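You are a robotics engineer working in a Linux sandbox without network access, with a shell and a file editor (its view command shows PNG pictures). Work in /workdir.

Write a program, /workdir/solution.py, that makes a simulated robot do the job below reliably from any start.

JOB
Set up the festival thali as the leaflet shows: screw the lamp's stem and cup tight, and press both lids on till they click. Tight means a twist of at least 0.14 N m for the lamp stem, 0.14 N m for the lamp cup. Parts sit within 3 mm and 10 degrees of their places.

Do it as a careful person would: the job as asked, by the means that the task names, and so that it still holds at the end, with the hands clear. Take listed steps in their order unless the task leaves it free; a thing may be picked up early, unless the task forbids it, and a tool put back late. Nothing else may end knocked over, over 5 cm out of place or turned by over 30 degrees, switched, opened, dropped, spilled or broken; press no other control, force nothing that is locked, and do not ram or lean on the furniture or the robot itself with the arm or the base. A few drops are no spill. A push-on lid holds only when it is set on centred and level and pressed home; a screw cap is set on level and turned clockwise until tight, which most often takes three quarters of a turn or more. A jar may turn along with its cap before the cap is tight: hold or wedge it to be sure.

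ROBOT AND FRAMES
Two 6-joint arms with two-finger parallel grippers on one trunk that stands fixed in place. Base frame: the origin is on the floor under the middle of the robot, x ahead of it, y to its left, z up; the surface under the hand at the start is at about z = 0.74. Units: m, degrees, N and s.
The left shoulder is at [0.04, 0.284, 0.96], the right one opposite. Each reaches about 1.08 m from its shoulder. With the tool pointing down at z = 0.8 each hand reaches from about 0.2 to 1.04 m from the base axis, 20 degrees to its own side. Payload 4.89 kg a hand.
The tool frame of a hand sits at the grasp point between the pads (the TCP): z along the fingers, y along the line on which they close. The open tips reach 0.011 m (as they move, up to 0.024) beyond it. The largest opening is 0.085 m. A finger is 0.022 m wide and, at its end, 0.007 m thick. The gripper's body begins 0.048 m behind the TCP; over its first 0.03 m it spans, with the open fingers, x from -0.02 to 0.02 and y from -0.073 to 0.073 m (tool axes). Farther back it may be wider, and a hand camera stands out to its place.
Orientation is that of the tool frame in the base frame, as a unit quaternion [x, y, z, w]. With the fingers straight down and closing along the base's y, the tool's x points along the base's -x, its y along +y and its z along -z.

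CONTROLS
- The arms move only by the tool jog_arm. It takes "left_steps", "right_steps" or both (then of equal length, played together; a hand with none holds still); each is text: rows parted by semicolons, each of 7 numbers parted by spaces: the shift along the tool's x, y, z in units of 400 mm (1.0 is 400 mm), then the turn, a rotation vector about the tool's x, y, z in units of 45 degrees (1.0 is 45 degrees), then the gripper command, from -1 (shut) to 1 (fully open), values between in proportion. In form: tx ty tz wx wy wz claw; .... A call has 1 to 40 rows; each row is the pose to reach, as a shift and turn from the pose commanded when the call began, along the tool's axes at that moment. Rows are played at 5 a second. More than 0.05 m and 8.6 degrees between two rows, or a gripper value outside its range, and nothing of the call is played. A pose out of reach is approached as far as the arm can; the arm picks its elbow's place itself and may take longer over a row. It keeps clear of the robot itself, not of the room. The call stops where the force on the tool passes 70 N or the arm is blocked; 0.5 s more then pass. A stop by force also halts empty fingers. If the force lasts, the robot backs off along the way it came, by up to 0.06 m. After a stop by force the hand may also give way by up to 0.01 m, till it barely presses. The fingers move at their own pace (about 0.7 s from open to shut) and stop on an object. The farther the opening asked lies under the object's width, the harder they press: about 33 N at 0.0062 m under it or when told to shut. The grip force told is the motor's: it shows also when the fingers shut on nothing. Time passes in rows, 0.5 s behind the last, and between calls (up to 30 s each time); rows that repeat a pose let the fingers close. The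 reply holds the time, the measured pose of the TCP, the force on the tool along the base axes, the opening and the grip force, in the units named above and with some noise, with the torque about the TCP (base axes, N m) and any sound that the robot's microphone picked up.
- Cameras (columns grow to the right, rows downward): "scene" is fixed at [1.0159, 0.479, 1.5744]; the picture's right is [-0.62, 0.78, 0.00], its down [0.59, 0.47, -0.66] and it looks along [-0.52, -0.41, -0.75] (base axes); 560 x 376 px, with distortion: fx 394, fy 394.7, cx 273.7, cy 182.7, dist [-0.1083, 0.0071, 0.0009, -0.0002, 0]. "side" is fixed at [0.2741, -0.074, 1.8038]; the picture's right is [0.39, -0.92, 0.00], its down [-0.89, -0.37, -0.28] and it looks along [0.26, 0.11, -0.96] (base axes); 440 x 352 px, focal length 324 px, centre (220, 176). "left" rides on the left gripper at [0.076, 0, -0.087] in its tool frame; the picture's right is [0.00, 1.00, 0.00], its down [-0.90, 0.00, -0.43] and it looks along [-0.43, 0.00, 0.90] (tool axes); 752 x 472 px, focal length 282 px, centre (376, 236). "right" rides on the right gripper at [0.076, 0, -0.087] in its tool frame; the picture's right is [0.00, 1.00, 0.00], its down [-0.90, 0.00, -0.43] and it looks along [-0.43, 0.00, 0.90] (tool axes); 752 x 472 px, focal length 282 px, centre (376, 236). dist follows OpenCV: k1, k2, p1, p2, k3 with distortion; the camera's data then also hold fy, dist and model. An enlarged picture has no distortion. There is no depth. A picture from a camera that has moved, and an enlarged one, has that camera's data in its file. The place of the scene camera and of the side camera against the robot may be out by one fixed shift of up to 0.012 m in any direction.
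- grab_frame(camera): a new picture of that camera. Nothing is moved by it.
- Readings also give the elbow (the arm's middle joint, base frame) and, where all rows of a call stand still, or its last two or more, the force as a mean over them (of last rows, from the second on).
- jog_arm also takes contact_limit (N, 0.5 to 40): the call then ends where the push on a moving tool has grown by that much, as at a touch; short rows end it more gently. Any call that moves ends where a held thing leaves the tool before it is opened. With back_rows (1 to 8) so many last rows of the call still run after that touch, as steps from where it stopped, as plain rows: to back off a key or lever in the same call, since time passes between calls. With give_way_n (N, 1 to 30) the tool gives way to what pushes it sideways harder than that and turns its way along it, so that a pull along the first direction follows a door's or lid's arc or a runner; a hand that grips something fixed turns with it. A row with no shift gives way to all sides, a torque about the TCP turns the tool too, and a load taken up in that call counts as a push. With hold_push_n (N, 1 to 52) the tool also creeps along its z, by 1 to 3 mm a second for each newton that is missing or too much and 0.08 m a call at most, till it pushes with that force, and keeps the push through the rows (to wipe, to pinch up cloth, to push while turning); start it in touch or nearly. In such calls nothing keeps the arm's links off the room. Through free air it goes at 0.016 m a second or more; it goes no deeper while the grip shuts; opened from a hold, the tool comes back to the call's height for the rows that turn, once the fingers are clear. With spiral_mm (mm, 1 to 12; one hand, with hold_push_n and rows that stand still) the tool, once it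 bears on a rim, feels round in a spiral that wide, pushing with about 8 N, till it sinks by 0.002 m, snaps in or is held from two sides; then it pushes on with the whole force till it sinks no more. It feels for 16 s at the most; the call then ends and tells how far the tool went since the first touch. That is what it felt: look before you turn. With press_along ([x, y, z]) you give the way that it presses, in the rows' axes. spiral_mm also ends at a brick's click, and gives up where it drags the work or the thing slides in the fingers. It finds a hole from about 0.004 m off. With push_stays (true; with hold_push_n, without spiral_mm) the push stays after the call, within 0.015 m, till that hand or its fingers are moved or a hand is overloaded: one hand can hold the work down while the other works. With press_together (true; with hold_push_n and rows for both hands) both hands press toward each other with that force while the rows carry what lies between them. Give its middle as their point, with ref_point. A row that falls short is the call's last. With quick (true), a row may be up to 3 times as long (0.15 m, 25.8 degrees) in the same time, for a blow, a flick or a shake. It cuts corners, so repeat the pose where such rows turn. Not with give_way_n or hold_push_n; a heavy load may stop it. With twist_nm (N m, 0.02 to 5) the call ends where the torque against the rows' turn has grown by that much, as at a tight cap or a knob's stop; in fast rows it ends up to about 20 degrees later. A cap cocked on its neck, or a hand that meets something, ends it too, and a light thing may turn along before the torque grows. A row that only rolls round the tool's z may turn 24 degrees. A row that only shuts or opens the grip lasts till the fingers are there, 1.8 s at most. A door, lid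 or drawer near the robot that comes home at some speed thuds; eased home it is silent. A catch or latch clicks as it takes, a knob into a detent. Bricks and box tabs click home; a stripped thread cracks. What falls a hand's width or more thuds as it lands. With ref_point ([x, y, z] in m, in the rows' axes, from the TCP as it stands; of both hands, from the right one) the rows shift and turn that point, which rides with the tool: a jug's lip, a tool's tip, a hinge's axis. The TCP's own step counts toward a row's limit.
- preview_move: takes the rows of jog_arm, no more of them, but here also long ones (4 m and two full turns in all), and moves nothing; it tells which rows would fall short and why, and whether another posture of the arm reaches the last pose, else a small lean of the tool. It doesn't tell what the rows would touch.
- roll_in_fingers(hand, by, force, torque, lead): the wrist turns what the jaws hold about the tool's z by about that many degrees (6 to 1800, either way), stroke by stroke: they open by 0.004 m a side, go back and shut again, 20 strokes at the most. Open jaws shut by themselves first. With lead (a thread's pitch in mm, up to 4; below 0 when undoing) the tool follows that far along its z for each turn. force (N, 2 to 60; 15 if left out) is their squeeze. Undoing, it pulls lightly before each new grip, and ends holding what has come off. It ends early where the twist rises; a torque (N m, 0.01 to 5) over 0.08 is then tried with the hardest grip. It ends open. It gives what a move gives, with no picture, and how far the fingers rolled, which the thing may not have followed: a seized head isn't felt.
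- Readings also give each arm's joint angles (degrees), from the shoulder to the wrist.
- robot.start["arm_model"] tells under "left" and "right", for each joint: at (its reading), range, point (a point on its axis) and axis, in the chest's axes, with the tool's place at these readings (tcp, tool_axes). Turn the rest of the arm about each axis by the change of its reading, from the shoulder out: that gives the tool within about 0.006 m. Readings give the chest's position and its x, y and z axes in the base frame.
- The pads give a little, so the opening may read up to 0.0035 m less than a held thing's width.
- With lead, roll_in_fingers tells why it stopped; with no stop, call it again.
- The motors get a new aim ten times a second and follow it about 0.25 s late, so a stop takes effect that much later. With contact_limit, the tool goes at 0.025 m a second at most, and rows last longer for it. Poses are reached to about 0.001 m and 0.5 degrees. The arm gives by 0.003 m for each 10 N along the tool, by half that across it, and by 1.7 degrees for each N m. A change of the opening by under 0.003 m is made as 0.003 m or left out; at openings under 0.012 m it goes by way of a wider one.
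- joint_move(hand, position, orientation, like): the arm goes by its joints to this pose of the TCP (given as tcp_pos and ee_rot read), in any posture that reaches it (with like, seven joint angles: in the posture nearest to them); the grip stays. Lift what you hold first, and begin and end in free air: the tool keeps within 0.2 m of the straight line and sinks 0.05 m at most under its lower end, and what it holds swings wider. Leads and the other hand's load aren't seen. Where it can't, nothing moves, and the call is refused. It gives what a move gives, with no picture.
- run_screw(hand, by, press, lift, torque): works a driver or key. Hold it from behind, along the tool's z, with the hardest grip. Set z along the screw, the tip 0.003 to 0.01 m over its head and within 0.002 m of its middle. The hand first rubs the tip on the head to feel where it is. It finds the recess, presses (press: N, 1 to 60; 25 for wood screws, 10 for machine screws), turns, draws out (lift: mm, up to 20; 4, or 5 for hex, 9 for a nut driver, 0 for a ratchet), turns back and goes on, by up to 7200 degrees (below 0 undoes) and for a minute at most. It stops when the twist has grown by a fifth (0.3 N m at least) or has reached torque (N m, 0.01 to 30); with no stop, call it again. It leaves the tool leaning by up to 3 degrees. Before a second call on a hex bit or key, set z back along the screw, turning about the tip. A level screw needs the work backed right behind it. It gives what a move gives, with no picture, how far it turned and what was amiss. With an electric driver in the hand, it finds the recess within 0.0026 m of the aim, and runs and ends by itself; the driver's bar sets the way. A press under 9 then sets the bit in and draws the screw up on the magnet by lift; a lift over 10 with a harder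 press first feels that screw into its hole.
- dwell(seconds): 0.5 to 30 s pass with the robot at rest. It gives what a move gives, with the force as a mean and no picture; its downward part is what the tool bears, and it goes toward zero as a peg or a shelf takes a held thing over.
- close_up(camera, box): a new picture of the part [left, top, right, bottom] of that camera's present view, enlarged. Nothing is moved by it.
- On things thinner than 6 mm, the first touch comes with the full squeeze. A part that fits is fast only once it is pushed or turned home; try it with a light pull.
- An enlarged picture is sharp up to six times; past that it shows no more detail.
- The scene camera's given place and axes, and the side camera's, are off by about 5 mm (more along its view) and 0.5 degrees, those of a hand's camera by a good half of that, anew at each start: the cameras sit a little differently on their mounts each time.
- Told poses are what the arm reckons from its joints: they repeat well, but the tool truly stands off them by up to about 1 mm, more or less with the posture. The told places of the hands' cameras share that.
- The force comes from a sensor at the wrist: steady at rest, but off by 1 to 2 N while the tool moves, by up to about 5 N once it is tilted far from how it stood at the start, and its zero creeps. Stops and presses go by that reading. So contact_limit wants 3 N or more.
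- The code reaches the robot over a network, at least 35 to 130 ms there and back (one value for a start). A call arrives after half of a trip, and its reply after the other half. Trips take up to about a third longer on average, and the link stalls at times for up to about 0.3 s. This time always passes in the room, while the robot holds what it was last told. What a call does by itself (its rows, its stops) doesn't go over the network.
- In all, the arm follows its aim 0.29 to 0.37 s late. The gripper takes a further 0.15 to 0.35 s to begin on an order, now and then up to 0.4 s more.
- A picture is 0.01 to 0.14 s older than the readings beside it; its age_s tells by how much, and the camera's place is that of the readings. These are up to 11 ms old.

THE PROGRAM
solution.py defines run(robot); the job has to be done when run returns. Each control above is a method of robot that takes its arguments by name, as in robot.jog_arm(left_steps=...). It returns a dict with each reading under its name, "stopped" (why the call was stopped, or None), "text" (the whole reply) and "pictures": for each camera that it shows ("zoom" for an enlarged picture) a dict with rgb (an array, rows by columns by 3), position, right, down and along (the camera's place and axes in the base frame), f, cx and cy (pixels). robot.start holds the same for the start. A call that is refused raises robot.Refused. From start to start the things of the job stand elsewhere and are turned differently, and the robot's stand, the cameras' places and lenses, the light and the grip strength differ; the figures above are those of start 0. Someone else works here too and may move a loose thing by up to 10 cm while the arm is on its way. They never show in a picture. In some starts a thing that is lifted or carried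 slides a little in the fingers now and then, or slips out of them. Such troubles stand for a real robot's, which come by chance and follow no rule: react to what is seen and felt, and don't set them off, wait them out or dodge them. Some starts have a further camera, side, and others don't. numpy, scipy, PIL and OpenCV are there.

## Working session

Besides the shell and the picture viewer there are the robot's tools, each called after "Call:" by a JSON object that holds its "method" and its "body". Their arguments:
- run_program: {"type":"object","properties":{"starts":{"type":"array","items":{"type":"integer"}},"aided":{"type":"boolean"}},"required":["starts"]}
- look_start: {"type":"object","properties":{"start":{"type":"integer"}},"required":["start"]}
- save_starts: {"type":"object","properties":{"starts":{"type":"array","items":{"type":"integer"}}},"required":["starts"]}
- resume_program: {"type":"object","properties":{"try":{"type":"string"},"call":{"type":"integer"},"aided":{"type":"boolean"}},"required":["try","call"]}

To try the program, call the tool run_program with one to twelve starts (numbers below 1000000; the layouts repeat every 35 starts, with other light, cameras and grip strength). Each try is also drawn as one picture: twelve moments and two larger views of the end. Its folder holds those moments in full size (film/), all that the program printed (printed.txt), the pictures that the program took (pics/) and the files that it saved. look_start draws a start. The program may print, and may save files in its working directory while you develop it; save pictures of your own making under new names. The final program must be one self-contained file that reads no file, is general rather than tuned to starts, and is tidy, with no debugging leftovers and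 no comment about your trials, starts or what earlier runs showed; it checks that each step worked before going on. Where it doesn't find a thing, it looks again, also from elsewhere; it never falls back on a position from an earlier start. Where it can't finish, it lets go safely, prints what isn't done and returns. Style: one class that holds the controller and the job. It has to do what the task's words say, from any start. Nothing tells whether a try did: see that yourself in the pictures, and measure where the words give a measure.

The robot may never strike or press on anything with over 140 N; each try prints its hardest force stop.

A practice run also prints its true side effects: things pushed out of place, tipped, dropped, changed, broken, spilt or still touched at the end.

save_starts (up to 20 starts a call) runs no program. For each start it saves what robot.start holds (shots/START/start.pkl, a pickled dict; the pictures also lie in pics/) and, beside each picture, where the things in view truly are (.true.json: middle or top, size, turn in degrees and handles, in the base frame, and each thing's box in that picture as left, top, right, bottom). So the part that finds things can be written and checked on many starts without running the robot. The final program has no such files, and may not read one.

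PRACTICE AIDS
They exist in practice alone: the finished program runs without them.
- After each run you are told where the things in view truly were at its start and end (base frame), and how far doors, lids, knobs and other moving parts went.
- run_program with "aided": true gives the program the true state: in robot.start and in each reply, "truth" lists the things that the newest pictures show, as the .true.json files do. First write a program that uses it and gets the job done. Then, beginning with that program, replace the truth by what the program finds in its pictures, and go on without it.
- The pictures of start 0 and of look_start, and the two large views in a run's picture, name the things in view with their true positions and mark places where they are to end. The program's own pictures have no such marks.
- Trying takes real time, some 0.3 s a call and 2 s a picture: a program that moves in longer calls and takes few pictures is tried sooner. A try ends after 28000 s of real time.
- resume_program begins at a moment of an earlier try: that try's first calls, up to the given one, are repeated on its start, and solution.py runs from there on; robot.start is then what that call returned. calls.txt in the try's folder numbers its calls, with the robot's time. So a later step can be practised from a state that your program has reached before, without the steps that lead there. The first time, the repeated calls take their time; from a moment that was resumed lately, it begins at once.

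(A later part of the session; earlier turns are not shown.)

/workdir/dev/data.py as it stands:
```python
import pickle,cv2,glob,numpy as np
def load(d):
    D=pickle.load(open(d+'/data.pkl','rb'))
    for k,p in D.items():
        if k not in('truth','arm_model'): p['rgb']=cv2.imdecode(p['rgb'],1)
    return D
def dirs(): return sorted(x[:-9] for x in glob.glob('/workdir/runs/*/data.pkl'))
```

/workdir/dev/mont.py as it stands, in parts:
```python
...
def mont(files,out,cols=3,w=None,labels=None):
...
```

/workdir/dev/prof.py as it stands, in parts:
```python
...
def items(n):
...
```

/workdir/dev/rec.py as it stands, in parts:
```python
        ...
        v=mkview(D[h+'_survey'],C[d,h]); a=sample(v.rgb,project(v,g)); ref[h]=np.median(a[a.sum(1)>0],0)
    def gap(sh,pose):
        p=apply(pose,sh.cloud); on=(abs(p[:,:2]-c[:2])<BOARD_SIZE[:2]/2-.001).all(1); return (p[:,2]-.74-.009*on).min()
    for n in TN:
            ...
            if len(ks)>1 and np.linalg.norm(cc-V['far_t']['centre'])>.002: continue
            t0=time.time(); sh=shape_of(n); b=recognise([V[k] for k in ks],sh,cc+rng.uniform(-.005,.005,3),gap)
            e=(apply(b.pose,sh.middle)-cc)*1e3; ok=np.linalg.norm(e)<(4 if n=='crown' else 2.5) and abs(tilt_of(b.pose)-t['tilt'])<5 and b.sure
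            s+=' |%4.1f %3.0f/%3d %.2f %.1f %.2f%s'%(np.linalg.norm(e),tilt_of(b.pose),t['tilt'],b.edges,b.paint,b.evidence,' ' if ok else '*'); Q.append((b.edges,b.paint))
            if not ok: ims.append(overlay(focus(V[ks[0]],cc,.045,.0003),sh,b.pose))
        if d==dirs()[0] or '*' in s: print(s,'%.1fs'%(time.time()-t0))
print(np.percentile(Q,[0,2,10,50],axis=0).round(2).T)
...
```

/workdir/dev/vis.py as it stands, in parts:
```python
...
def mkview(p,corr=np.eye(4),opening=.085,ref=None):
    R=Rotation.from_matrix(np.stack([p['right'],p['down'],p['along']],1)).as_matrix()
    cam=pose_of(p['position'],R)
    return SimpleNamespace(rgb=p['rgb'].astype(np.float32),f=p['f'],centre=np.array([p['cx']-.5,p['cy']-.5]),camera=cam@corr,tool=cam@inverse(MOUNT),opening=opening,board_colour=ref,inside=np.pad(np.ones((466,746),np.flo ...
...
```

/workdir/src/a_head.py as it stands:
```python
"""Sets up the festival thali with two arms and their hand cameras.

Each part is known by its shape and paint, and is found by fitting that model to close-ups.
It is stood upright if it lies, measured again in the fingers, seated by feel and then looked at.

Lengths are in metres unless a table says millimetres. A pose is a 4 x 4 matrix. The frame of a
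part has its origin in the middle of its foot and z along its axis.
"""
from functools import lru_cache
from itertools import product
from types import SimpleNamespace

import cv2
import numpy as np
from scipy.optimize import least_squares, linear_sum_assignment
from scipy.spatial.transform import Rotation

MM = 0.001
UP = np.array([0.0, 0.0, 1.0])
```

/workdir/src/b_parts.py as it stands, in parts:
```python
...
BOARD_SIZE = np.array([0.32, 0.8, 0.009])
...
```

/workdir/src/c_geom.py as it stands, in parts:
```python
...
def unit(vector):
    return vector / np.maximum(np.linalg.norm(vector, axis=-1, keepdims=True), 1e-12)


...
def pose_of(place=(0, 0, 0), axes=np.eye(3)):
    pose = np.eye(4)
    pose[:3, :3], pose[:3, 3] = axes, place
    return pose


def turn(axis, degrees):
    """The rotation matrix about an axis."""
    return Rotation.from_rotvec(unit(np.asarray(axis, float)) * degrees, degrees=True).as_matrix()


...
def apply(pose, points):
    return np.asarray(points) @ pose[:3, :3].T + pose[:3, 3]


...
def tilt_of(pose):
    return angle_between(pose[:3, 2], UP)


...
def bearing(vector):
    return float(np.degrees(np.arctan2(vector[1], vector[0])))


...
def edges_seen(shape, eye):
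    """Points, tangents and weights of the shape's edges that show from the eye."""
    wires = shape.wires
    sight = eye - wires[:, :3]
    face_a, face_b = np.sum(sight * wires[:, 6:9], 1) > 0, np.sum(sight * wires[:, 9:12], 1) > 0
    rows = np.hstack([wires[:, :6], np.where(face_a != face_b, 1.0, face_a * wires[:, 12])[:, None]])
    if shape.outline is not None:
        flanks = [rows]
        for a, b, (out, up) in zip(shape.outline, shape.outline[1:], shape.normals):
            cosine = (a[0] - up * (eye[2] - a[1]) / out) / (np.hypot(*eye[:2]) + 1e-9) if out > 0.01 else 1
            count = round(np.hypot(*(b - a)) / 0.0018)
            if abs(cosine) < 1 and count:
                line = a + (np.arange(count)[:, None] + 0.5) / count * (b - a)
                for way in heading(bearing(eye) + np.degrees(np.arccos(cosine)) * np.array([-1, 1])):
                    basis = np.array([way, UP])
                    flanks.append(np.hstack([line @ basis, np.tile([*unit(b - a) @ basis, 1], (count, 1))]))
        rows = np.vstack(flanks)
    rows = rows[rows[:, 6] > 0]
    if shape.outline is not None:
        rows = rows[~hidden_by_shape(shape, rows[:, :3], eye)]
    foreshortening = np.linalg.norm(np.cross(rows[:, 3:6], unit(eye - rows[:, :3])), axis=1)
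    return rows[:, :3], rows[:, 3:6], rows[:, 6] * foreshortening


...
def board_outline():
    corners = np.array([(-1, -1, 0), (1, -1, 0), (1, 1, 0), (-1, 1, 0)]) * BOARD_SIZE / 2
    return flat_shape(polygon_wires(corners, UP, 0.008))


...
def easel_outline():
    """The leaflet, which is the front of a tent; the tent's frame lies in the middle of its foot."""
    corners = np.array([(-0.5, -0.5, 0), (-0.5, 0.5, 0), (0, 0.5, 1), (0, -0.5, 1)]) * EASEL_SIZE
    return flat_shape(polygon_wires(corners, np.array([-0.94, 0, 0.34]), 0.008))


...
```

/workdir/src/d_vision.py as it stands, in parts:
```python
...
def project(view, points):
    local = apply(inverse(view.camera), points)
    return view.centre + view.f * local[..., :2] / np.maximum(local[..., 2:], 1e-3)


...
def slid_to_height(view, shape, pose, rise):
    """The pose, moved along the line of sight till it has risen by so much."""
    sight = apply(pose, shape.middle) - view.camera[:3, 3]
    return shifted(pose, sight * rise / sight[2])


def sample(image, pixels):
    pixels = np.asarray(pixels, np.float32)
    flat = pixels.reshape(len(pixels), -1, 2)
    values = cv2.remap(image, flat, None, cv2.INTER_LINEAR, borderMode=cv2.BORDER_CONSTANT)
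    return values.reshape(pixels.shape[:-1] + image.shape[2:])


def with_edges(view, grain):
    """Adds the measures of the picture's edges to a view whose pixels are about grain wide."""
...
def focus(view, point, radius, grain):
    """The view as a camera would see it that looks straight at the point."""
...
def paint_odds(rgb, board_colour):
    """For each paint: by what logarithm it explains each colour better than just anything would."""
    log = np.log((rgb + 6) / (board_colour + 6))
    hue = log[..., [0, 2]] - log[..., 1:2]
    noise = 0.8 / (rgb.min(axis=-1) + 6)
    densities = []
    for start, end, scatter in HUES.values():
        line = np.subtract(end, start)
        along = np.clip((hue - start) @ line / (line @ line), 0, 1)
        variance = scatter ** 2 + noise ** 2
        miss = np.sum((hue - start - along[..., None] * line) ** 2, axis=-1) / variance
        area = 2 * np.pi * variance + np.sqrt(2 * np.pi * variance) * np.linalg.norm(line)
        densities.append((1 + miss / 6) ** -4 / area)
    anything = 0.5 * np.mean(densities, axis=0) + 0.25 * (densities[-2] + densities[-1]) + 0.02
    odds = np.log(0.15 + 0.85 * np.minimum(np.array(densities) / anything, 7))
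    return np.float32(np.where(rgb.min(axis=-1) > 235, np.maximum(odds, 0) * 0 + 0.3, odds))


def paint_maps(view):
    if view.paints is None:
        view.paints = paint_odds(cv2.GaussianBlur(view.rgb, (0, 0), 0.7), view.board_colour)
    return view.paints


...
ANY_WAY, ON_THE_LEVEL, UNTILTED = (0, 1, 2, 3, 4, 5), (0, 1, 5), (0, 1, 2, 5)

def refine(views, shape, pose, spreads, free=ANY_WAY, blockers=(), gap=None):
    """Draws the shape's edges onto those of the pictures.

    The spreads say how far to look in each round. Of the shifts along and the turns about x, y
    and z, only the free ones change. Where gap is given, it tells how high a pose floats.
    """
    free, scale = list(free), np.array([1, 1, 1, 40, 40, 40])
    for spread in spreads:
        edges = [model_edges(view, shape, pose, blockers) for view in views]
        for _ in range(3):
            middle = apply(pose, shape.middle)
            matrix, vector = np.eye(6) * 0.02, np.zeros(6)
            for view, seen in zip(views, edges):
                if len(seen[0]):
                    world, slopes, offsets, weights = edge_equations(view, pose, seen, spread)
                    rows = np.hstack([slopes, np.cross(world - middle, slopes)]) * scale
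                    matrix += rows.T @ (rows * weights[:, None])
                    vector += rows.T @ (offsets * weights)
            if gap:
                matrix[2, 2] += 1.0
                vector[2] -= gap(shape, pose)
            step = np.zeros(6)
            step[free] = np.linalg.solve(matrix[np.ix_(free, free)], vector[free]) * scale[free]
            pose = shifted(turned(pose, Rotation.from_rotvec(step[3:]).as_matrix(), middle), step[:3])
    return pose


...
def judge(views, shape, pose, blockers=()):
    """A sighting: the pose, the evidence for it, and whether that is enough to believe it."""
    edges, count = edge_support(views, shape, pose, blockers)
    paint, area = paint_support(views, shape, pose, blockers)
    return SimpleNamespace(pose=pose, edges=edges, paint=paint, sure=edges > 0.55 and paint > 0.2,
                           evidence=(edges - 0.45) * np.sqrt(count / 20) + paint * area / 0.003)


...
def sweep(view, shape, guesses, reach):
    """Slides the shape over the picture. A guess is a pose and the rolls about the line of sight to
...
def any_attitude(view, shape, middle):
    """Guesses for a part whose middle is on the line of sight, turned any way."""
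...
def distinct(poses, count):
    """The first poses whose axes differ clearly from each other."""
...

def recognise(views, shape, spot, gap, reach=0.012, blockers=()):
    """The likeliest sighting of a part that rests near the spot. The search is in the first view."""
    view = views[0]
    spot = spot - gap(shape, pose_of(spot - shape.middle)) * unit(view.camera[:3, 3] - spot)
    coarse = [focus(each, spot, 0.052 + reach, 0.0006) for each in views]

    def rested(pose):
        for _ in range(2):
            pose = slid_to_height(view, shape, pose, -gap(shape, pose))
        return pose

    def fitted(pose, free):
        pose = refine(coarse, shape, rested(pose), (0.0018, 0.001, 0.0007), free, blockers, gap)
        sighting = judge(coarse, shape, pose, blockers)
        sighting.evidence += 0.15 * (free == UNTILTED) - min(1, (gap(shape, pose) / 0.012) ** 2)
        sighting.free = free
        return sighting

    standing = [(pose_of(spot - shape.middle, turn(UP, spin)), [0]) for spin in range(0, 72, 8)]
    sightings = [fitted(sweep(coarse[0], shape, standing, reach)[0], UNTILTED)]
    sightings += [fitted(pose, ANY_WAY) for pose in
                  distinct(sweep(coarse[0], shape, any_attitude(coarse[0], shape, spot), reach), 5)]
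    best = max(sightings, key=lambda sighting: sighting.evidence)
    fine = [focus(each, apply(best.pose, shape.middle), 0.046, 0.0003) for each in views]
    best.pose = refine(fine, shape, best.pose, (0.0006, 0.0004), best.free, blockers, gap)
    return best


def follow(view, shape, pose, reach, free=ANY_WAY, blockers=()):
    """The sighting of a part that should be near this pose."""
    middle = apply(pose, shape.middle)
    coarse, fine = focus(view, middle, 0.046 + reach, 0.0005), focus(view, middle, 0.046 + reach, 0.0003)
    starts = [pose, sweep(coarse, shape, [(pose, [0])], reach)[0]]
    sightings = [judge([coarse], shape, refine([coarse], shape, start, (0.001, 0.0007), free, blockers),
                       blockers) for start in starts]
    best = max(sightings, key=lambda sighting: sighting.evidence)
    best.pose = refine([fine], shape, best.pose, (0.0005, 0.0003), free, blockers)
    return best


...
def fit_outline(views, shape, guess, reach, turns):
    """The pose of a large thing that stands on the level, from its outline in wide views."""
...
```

View /tmp/m.png

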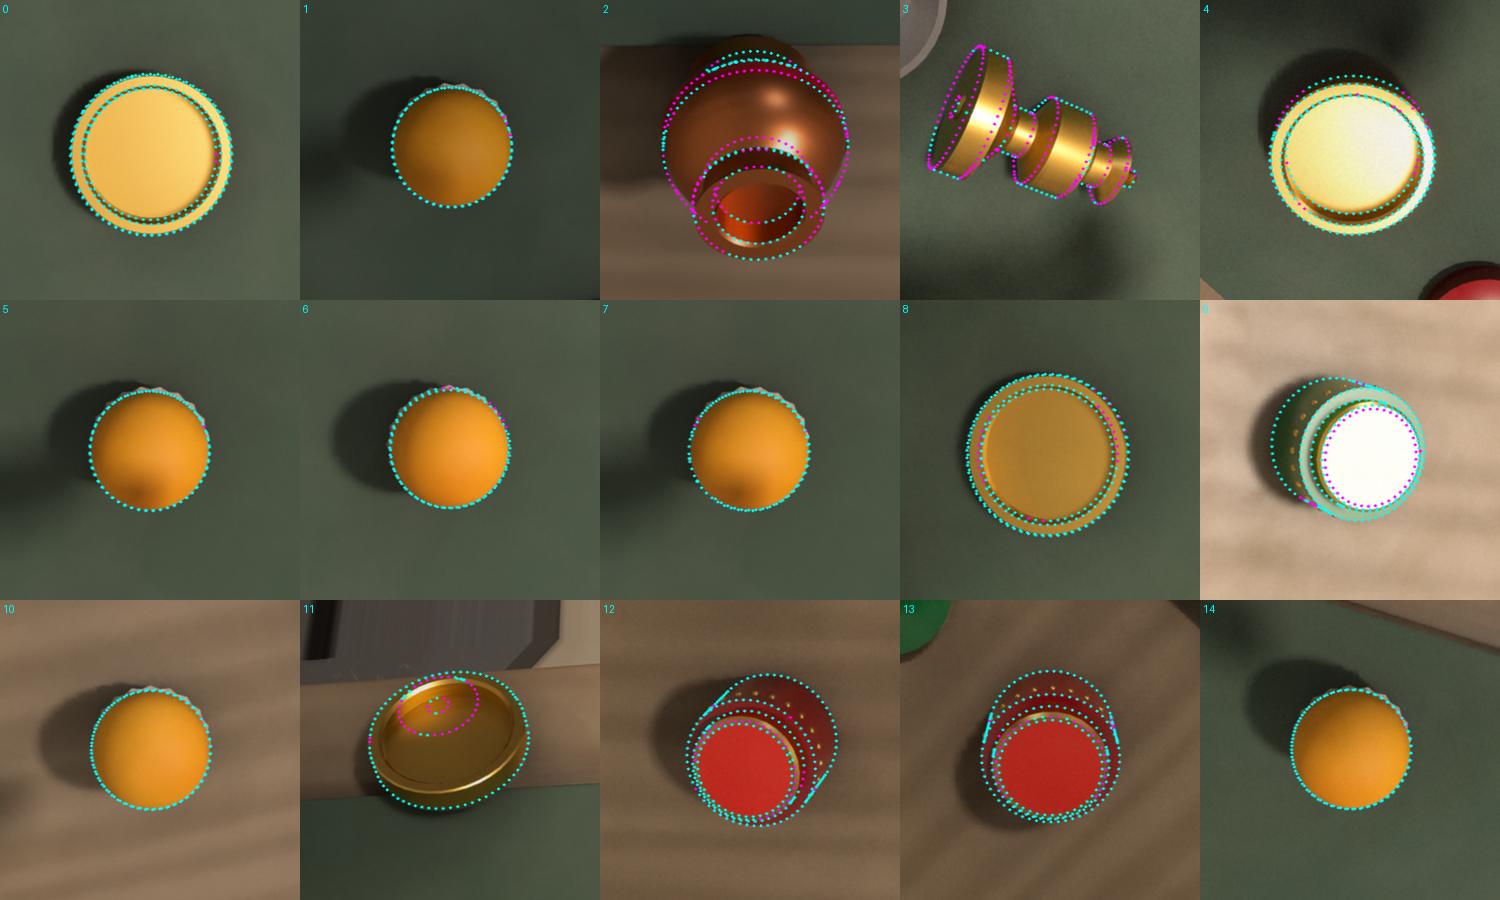

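```bash
cd /workdir && python - <<'E'
s=open('src/c_geom.py').read()
s=s.replace('''    foreshortening = np.linalg.norm(np.cross(rows[:, 3:6], unit(eye - rows[:, :3])), axis=1)
    return rows[:, :3], rows[:, 3:6], rows[:, 6] * foreshortening
''','''    rays = unit(eye - rows[:, :3])
    weights = rows[:, 6] * np.linalg.norm(np.cross(rows[:, 3:6], rays), axis=1)
    if shape.outline is not None:
        apart = cdist(rays, rays, "sqeuclidean") * np.sum((eye - shape.middle) ** 2)
        weights /= np.maximum(1, np.exp(-apart / (2 * MM ** 2)) @ weights / 1.2)
    return rows[:, :3], rows[:, 3:6], weights
''').replace('''"""Points, tangents and weights of the shape's edges that show from the eye."""''','''"""Points, tangents and weights of the edges that show from the eye. Edges that cover each other
    share their weight."""''')
open('src/c_geom.py','w').write(s)
s=open('src/a_head.py').read().replace('from scipy.spatial.transform','from scipy.spatial.distance import cdist\nfrom scipy.spatial.transform'); open('src/a_head.py','w').write(s)
s=open('src/d_vision.py').read()
s=s.replace("    return np.float32(np.where(rgb.min(axis=-1) > 235, np.maximum(odds, 0) * 0 + 0.3, odds))","    return np.float32(np.where(rgb.max(axis=-1) > 245, np.maximum(odds, 0.5), odds))")
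s=s.replace("gap=None):\n    \"\"\"Draws","ground=None):\n    \"\"\"Draws").replace("Where gap is given, it tells how high a pose floats.","Where the ground is given, the shape rests on it.")
s=s.replace("            if gap:\n","            if ground:\n").replace("vector[2] -= gap(shape, pose)","vector[2] -= gap(shape, pose, ground)")
s=s.replace('''def sample(image''','''def gap(shape, pose, ground):
    """How high the shape floats; ground is a function that gives the height under points."""
    points = apply(pose, shape.cloud)
    return float(np.min(points[:, 2] - ground(points)))


def sample(image''')
a=s.index('def recognise'); b=s.index('def follow')
s=s[:a]+'''def recognise(views, shape, spot, ground, reach=0.012, blockers=()):
    """The likeliest sighting of a part that rests near the spot. The search is in the first view."""

    def rested(pose):
        for _ in range(2):
            pose = slid_to_height(views[0], shape, pose, -gap(shape, pose, ground))
        return pose

    def fitted(pose, free):
        pose = refine(coarse, shape, rested(pose), (0.0018, 0.001, 0.0007), free, blockers, ground)
        sighting = judge(coarse, shape, pose, blockers)
        unpropped = np.ptp(ground(apply(pose, shape.cloud))) < 0.002 and 0 < tilt_of(pose) < 45
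        sighting.evidence += 0.12 if free == UNTILTED else -0.3 * unpropped
        sighting.evidence -= min(1, (gap(shape, pose, ground) / 0.012) ** 2)
        sighting.free = free
        return sighting

    spot = apply(rested(pose_of(spot - shape.middle)), shape.middle)
    coarse = [focus(view, spot, 0.052 + reach, 0.0006) for view in views]
    standing = [(pose_of(spot - shape.middle, turn(UP, spin)), [0]) for spin in range(0, 72, 8)]
    sightings = [fitted(sweep(coarse[0], shape, standing, reach)[0], UNTILTED)]
    sightings += [fitted(pose, ANY_WAY) for pose in
                  distinct(sweep(coarse[0], shape, any_attitude(coarse[0], shape, spot), reach), 7)]
    best = max(sightings, key=lambda sighting: sighting.evidence)
    fine = [focus(view, apply(best.pose, shape.middle), 0.046, 0.0003) for view in views]
    best.pose = refine(fine, shape, best.pose, (0.0006, 0.0004), best.free, blockers, ground)
    return best


'''+s[b:]
open('src/d_vision.py','w').write(s)
s=open('dev/rec.py').read()
s=s.replace('''    def gap(sh,pose):
        p=apply(pose,sh.cloud); on=(abs(p[:,:2]-c[:2])<BOARD_SIZE[:2]/2-.001).all(1); return (p[:,2]-.74-.009*on).min()''','''    def ground(p): return .74+.009*(abs(p[:,:2]-c[:2])<BOARD_SIZE[:2]/2-.001).all(1)''').replace(",3),gap)",",3),ground)").replace("(4 if n=='crown' else 2.5)","(5.5 if n=='crown' else 4.5)").replace("and b.sure","").replace("if d==dirs()[0] or '*' in s","if '*' in s")
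open('dev/rec.py','w').write(s)
E
cd dev; python rec.py
cat > prop.py <<'E'
from vis import *
import time
C=pickle.load(open('corr.pkl','rb')); ims=[]
for d in dirs():
    D=load(d); T=D['truth']; c=np.array(T['thali plate']['centre']); c[2]=.749
    V=[]
    for h,k in(('left','_survey'),('right','_survey'),('left','_over')):
        v=mkview(D[h+k],C[d,h]); v.rgb=cv2.GaussianBlur(v.rgb,(0,0),.6); V.append(with_edges(v,.0018))
    t0=time.time(); B,sb=fit_outline(V,board_outline(),pose_of(c),.04,np.arange(-4,4.1,1)); t1=time.time()
    E,se=fit_outline(V,easel_outline(),pose_of(c+[.32,0,-.009]),.11,np.arange(-24,25,2)); L=T.get('thali leaflet')
    print(d[-2:],((B[:3,3]-T['green project board']['centre'])*1e3).round(1),round(bearing(B[:3,0]),2),round(sb,2),'| easel',((E[:3,3]-L['centre'])*1e3).round(1)[:2],round(bearing(E[:3,0])-90-L['yaw'],1),round(se,2),'%.1f %.1f'%(t1-t0,time.time()-t1))
    g=np.array([[x,y,0] for x in np.linspace(-.14,.14,15) for y in np.r_[-.38:-.15:12j,.15:.38:12j]])+c
    for v in V[:2]:
        a=sample(v.rgb,project(v,g)); v.board_colour=np.median(a[a.sum(1)>0],0)
        o=paint_maps(v); fg=np.clip(o[:-2].max(0)-o[-2:].max(0),0,2)/2
        if len(ims)<12: ims+=[np.dstack([fg*255]*3).astype(np.uint8)[:330]]
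mont(ims[:9],'/tmp/m.png',3,500)
E
python prop.py
```

```text
63 cup        | 1.1  26/ 27 0.71 1.7 1.70  | 8.1 151/ 27 0.72 1.3 1.15* | 1.7  27/ 27 0.62 1.5 1.25  0.4s
63 bell       |10.7  28/ 15 0.49 1.8 0.57* | 1.0  14/ 15 0.77 1.7 1.30  | 6.5   7/ 15 0.42 1.4 0.49* 0.4s
69 urn        | 5.9   0/  0 0.74 0.9 1.59* | 1.0   0/  0 0.64 1.7 2.01  0.3s
69 tea light  | 0.5   0/  0 0.78 1.5 1.32  | 4.0 166/  0 0.94 1.8 1.49* | 1.1   0/  0 0.68 1.7 1.17  0.3s
[[0.39 0.5  0.65 0.75]
 [0.21 0.83 1.34 1.63]]
37 [-0.4  0.5  5. ] 0.04 0.81 | easel [2.8 2.2] 0.6 0.71 0.3 0.8
38 [-1.3  0.2  5. ] -0.14 0.71 | easel [ 1.6 -2. ] -0.4 0.62 0.2 0.8
44 [0.9 0.4 5. ] 0.08 0.77 | easel [ 3.1 -2.9] -0.3 0.67 0.2 0.9
45 [-0.1  0.2  5. ] -0.07 0.74 | easel [ 2.  -0.3] -0.6 0.67 0.2 0.8
63 [-0.5  0.8  5. ] 0.05 0.69 | easel [1.3 3. ] 0.1 0.65 0.2 0.8
69 [-1.9 -3.1  5. ] -0.12 0.63 | easel [-0.4 -3.9] -0.5 0.73 0.3 0.8
```

View /tmp/m.png

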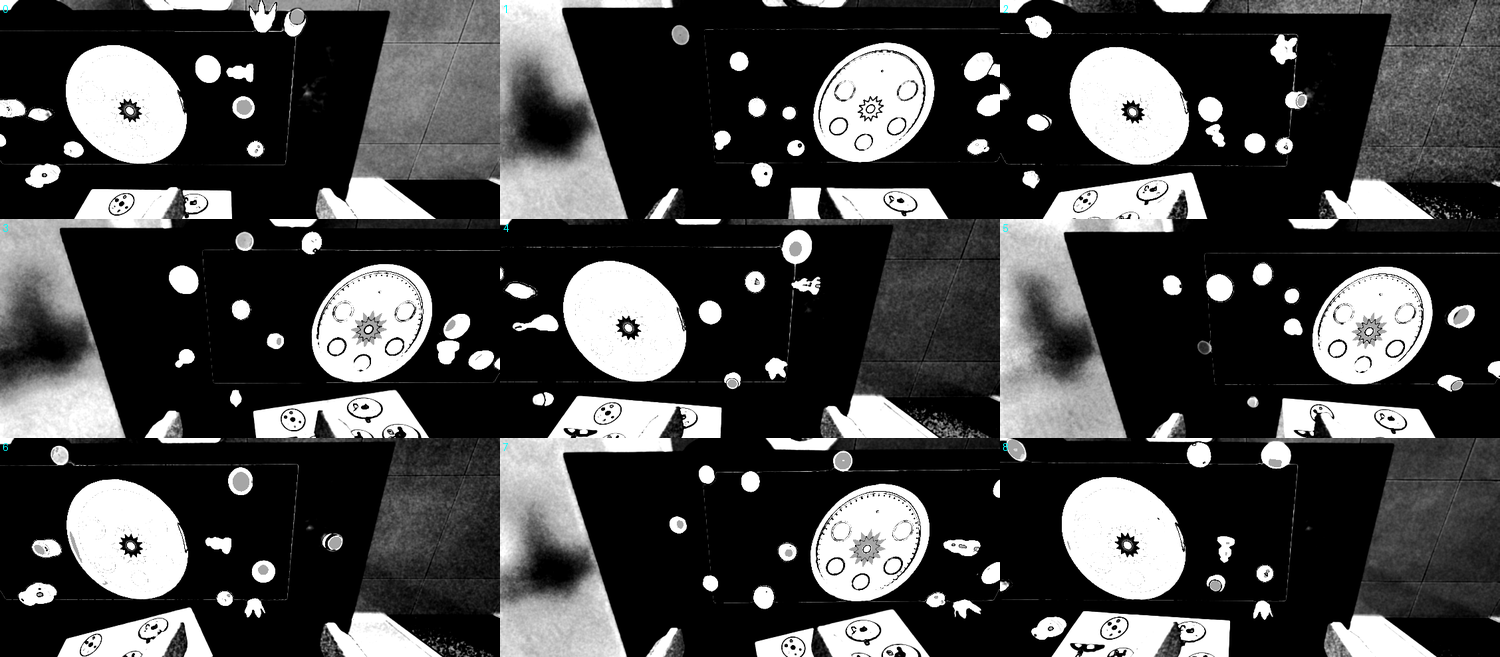

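```bash
cd /workdir
python - <<'E'
import pickle,numpy as np
s=pickle.load(open('/workdir/shots/0/start.pkl','rb'))
m=s['arm_model']
for h in m:
    print(h,m[h] if h=='left' else [ (j['axis']) for j in m[h]['joints']])
p=s['pictures']['left']; print({k:v for k,v in p.items() if k!='rgb'})
import glob
for f in sorted(glob.glob('/workdir/shots/*/start.pkl'))[:6]:
    s=pickle.load(open(f,'rb')); from scipy.spatial.transform import Rotation as R
    for h in('left',):
        p=s['pictures'][h]; A=R.from_quat(s[h+'_ee_rot']).as_matrix()
        print(np.round(A.T@(np.array(p['position'])-s[h+'_tcp_pos']),4),np.round(A.T@p['along'],4),np.round(A.T@p['right'],4),p['f'],p['cx'],p['cy'],s['chest position'],s['left_tcp_pos'],s['right_tcp_pos'])
E
```

```text
left {'at': [8.5, 10.32, 0.0, 92.73, 103.03, 89.96, 8.52], 'range': [[-170.0, 170.0], [-95.0, 112.0], [0.0, 0.0], [2.0, 164.0], [-66.0, 273.0], [-170.0, 170.0], [-175.0, 175.0]], 'point': [[0.06, 0.42, 0.0], [0.0396, 0.2835, 0.0], [0.0396, 0.2835, 0.0], [0.1343, 0.4018, 0.4181], [0.512, 0.3454, 0.3296], [0.4932, 0.2198, 0.3296], [0.592, 0.2049, 0.2295]], 'axis': [[0.0, 0.0, -1.0], [0.1478, 0.989, 0.0], [0.0, 0.0, 0.0], [0.1478, 0.989, 0.0], [-0.1478, -0.989, 0.0], [0.989, -0.1478, -0.0004], [0.0005, 0.0006, 1.0]], 'slides': [False, False, False, False, False, False, False], 'tcp': [0.592, 0.2048, 0.0875], 'tool_axes': [[-1.0, -0.0004, 0.0005], [-0.0004, 1.0, -0.0006], [-0.0005, -0.0006, -1.0]]}Traceback (most recent call last):
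  File "<stdin>", line 5, in <module>
KeyError: 'joints'
```

```bash
cd /workdir && ls -la . src dev runs && wc -l src/*.py dev/*.py
```

```text
.:
total 72
drwxr-xr-x  8 agent agent  4096 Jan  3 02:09 .
drwxr-xr-x 22 root  root   4096 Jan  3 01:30 ..
drwxr-xr-x  2 agent agent  4096 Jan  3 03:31 dev
drwxr-xr-x  2 agent agent  4096 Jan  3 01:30 pics
drwxr-xr-x 16 agent agent  4096 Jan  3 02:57 runs
drwxr-xr-x 42 agent agent  4096 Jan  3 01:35 shots
-rw-r--r--  1 agent agent 34887 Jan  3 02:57 solution.py
drwxr-xr-x  2 agent agent  4096 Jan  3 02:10 src
drwxr-xr-x  3 agent agent  4096 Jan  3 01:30 start0

dev:
total 136
drwxr-xr-x 2 agent agent  4096 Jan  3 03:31 .
drwxr-xr-x 8 agent agent  4096 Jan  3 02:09 ..
-rw-r--r-- 1 agent agent   851 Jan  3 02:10 cal.py
-rw-r--r-- 1 agent agent  2231 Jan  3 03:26 col.py
-rw-r--r-- 1 agent agent  2281 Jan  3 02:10 corr.pkl
-rw-r--r-- 1 agent agent   288 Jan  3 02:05 data.py
-rw-r--r-- 1 agent agent  1484 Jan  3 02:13 fitall.py
-rw-r--r-- 1 agent agent 36532 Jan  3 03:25 fits.pkl
-rw-r--r-- 1 agent agent   553 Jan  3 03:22 leaf.py
-rw-r--r-- 1 agent agent  1323 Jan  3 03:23 leaf2.py
-rw-r--r-- 1 agent agent  2058 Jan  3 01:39 lib.py
-rw-r--r-- 1 agent agent   252 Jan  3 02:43 mk.py
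-rw-r--r-- 1 agent agent   761 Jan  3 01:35 mont.py
-rw-r--r-- 1 agent agent  4451 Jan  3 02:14 prof.py
-rw-r--r-- 1 agent agent  1214 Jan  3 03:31 prop.py
-rw-r--r-- 1 agent agent  1701 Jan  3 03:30 rec.py
-rw-r--r-- 1 agent agent  1338 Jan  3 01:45 rect.py
-rw-r--r-- 1 agent agent  1695 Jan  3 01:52 rect2.py
-rw-r--r-- 1 agent agent   933 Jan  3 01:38 summ.py
-rw-r--r-- 1 agent agent  2776 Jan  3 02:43 t1.py
-rw-r--r-- 1 agent agent   683 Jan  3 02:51 t2.py
-rw-r--r-- 1 agent agent  4318 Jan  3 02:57 t3.py
-rw-r--r-- 1 agent agent  1534 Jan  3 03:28 vis.py
-rw-r--r-- 1 agent agent  2471 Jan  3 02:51 xlib.py

runs:
total 64
drwxr-xr-x 16 agent agent 4096 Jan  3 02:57 .
drwxr-xr-x  8 agent agent 4096 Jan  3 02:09 ..
drwxr-xr-x  4 agent agent 4096 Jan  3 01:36 003_start0
drwxr-xr-x  4 agent agent 4096 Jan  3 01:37 004_start0
drwxr-xr-x  4 agent agent 4096 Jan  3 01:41 005_start21
drwxr-xr-x  4 agent agent 4096 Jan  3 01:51 006_start21
drwxr-xr-x  4 agent agent 4096 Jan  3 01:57 007_start37
drwxr-xr-x  4 agent agent 4096 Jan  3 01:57 007_start38
drwxr-xr-x  4 agent agent 4096 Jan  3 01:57 007_start44
drwxr-xr-x  4 agent agent 4096 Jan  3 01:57 007_start45
drwxr-xr-x  4 agent agent 4096 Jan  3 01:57 007_start63
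drwxr-xr-x  4 agent agent 4096 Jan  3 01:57 007_start69
drwxr-xr-x  4 agent agent 4096 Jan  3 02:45 008_start21
drwxr-xr-x  4 agent agent 4096 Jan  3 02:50 009_start21
drwxr-xr-x  4 agent agent 4096 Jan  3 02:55 010_start21
drwxr-xr-x  4 agent agent 4096 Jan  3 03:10 011_start21

src:
total 52
drwxr-xr-x 2 agent agent  4096 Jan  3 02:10 .
drwxr-xr-x 8 agent agent  4096 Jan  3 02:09 ..
-rw-r--r-- 1 agent agent   748 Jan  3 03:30 a_head.py
-rw-r--r-- 1 agent agent  3253 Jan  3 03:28 b_parts.py
-rw-r--r-- 1 agent agent 12615 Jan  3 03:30 c_geom.py
-rw-r--r-- 1 agent agent 18666 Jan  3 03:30 d_vision.py
   20 src/a_head.py
   57 src/b_parts.py
  289 src/c_geom.py
  369 src/d_vision.py
   14 dev/cal.py
   32 dev/col.py
    7 dev/data.py
   34 dev/fitall.py
   13 dev/leaf.py
   25 dev/leaf2.py
   40 dev/lib.py
    4 dev/mk.py
   15 dev/mont.py
   74 dev/prof.py
   17 dev/prop.py
   27 dev/rec.py
   27 dev/rect.py
   29 dev/rect2.py
   16 dev/summ.py
   42 dev/t1.py
   13 dev/t2.py
   63 dev/t3.py
   19 dev/vis.py
   41 dev/xlib.py
 1287 total
```

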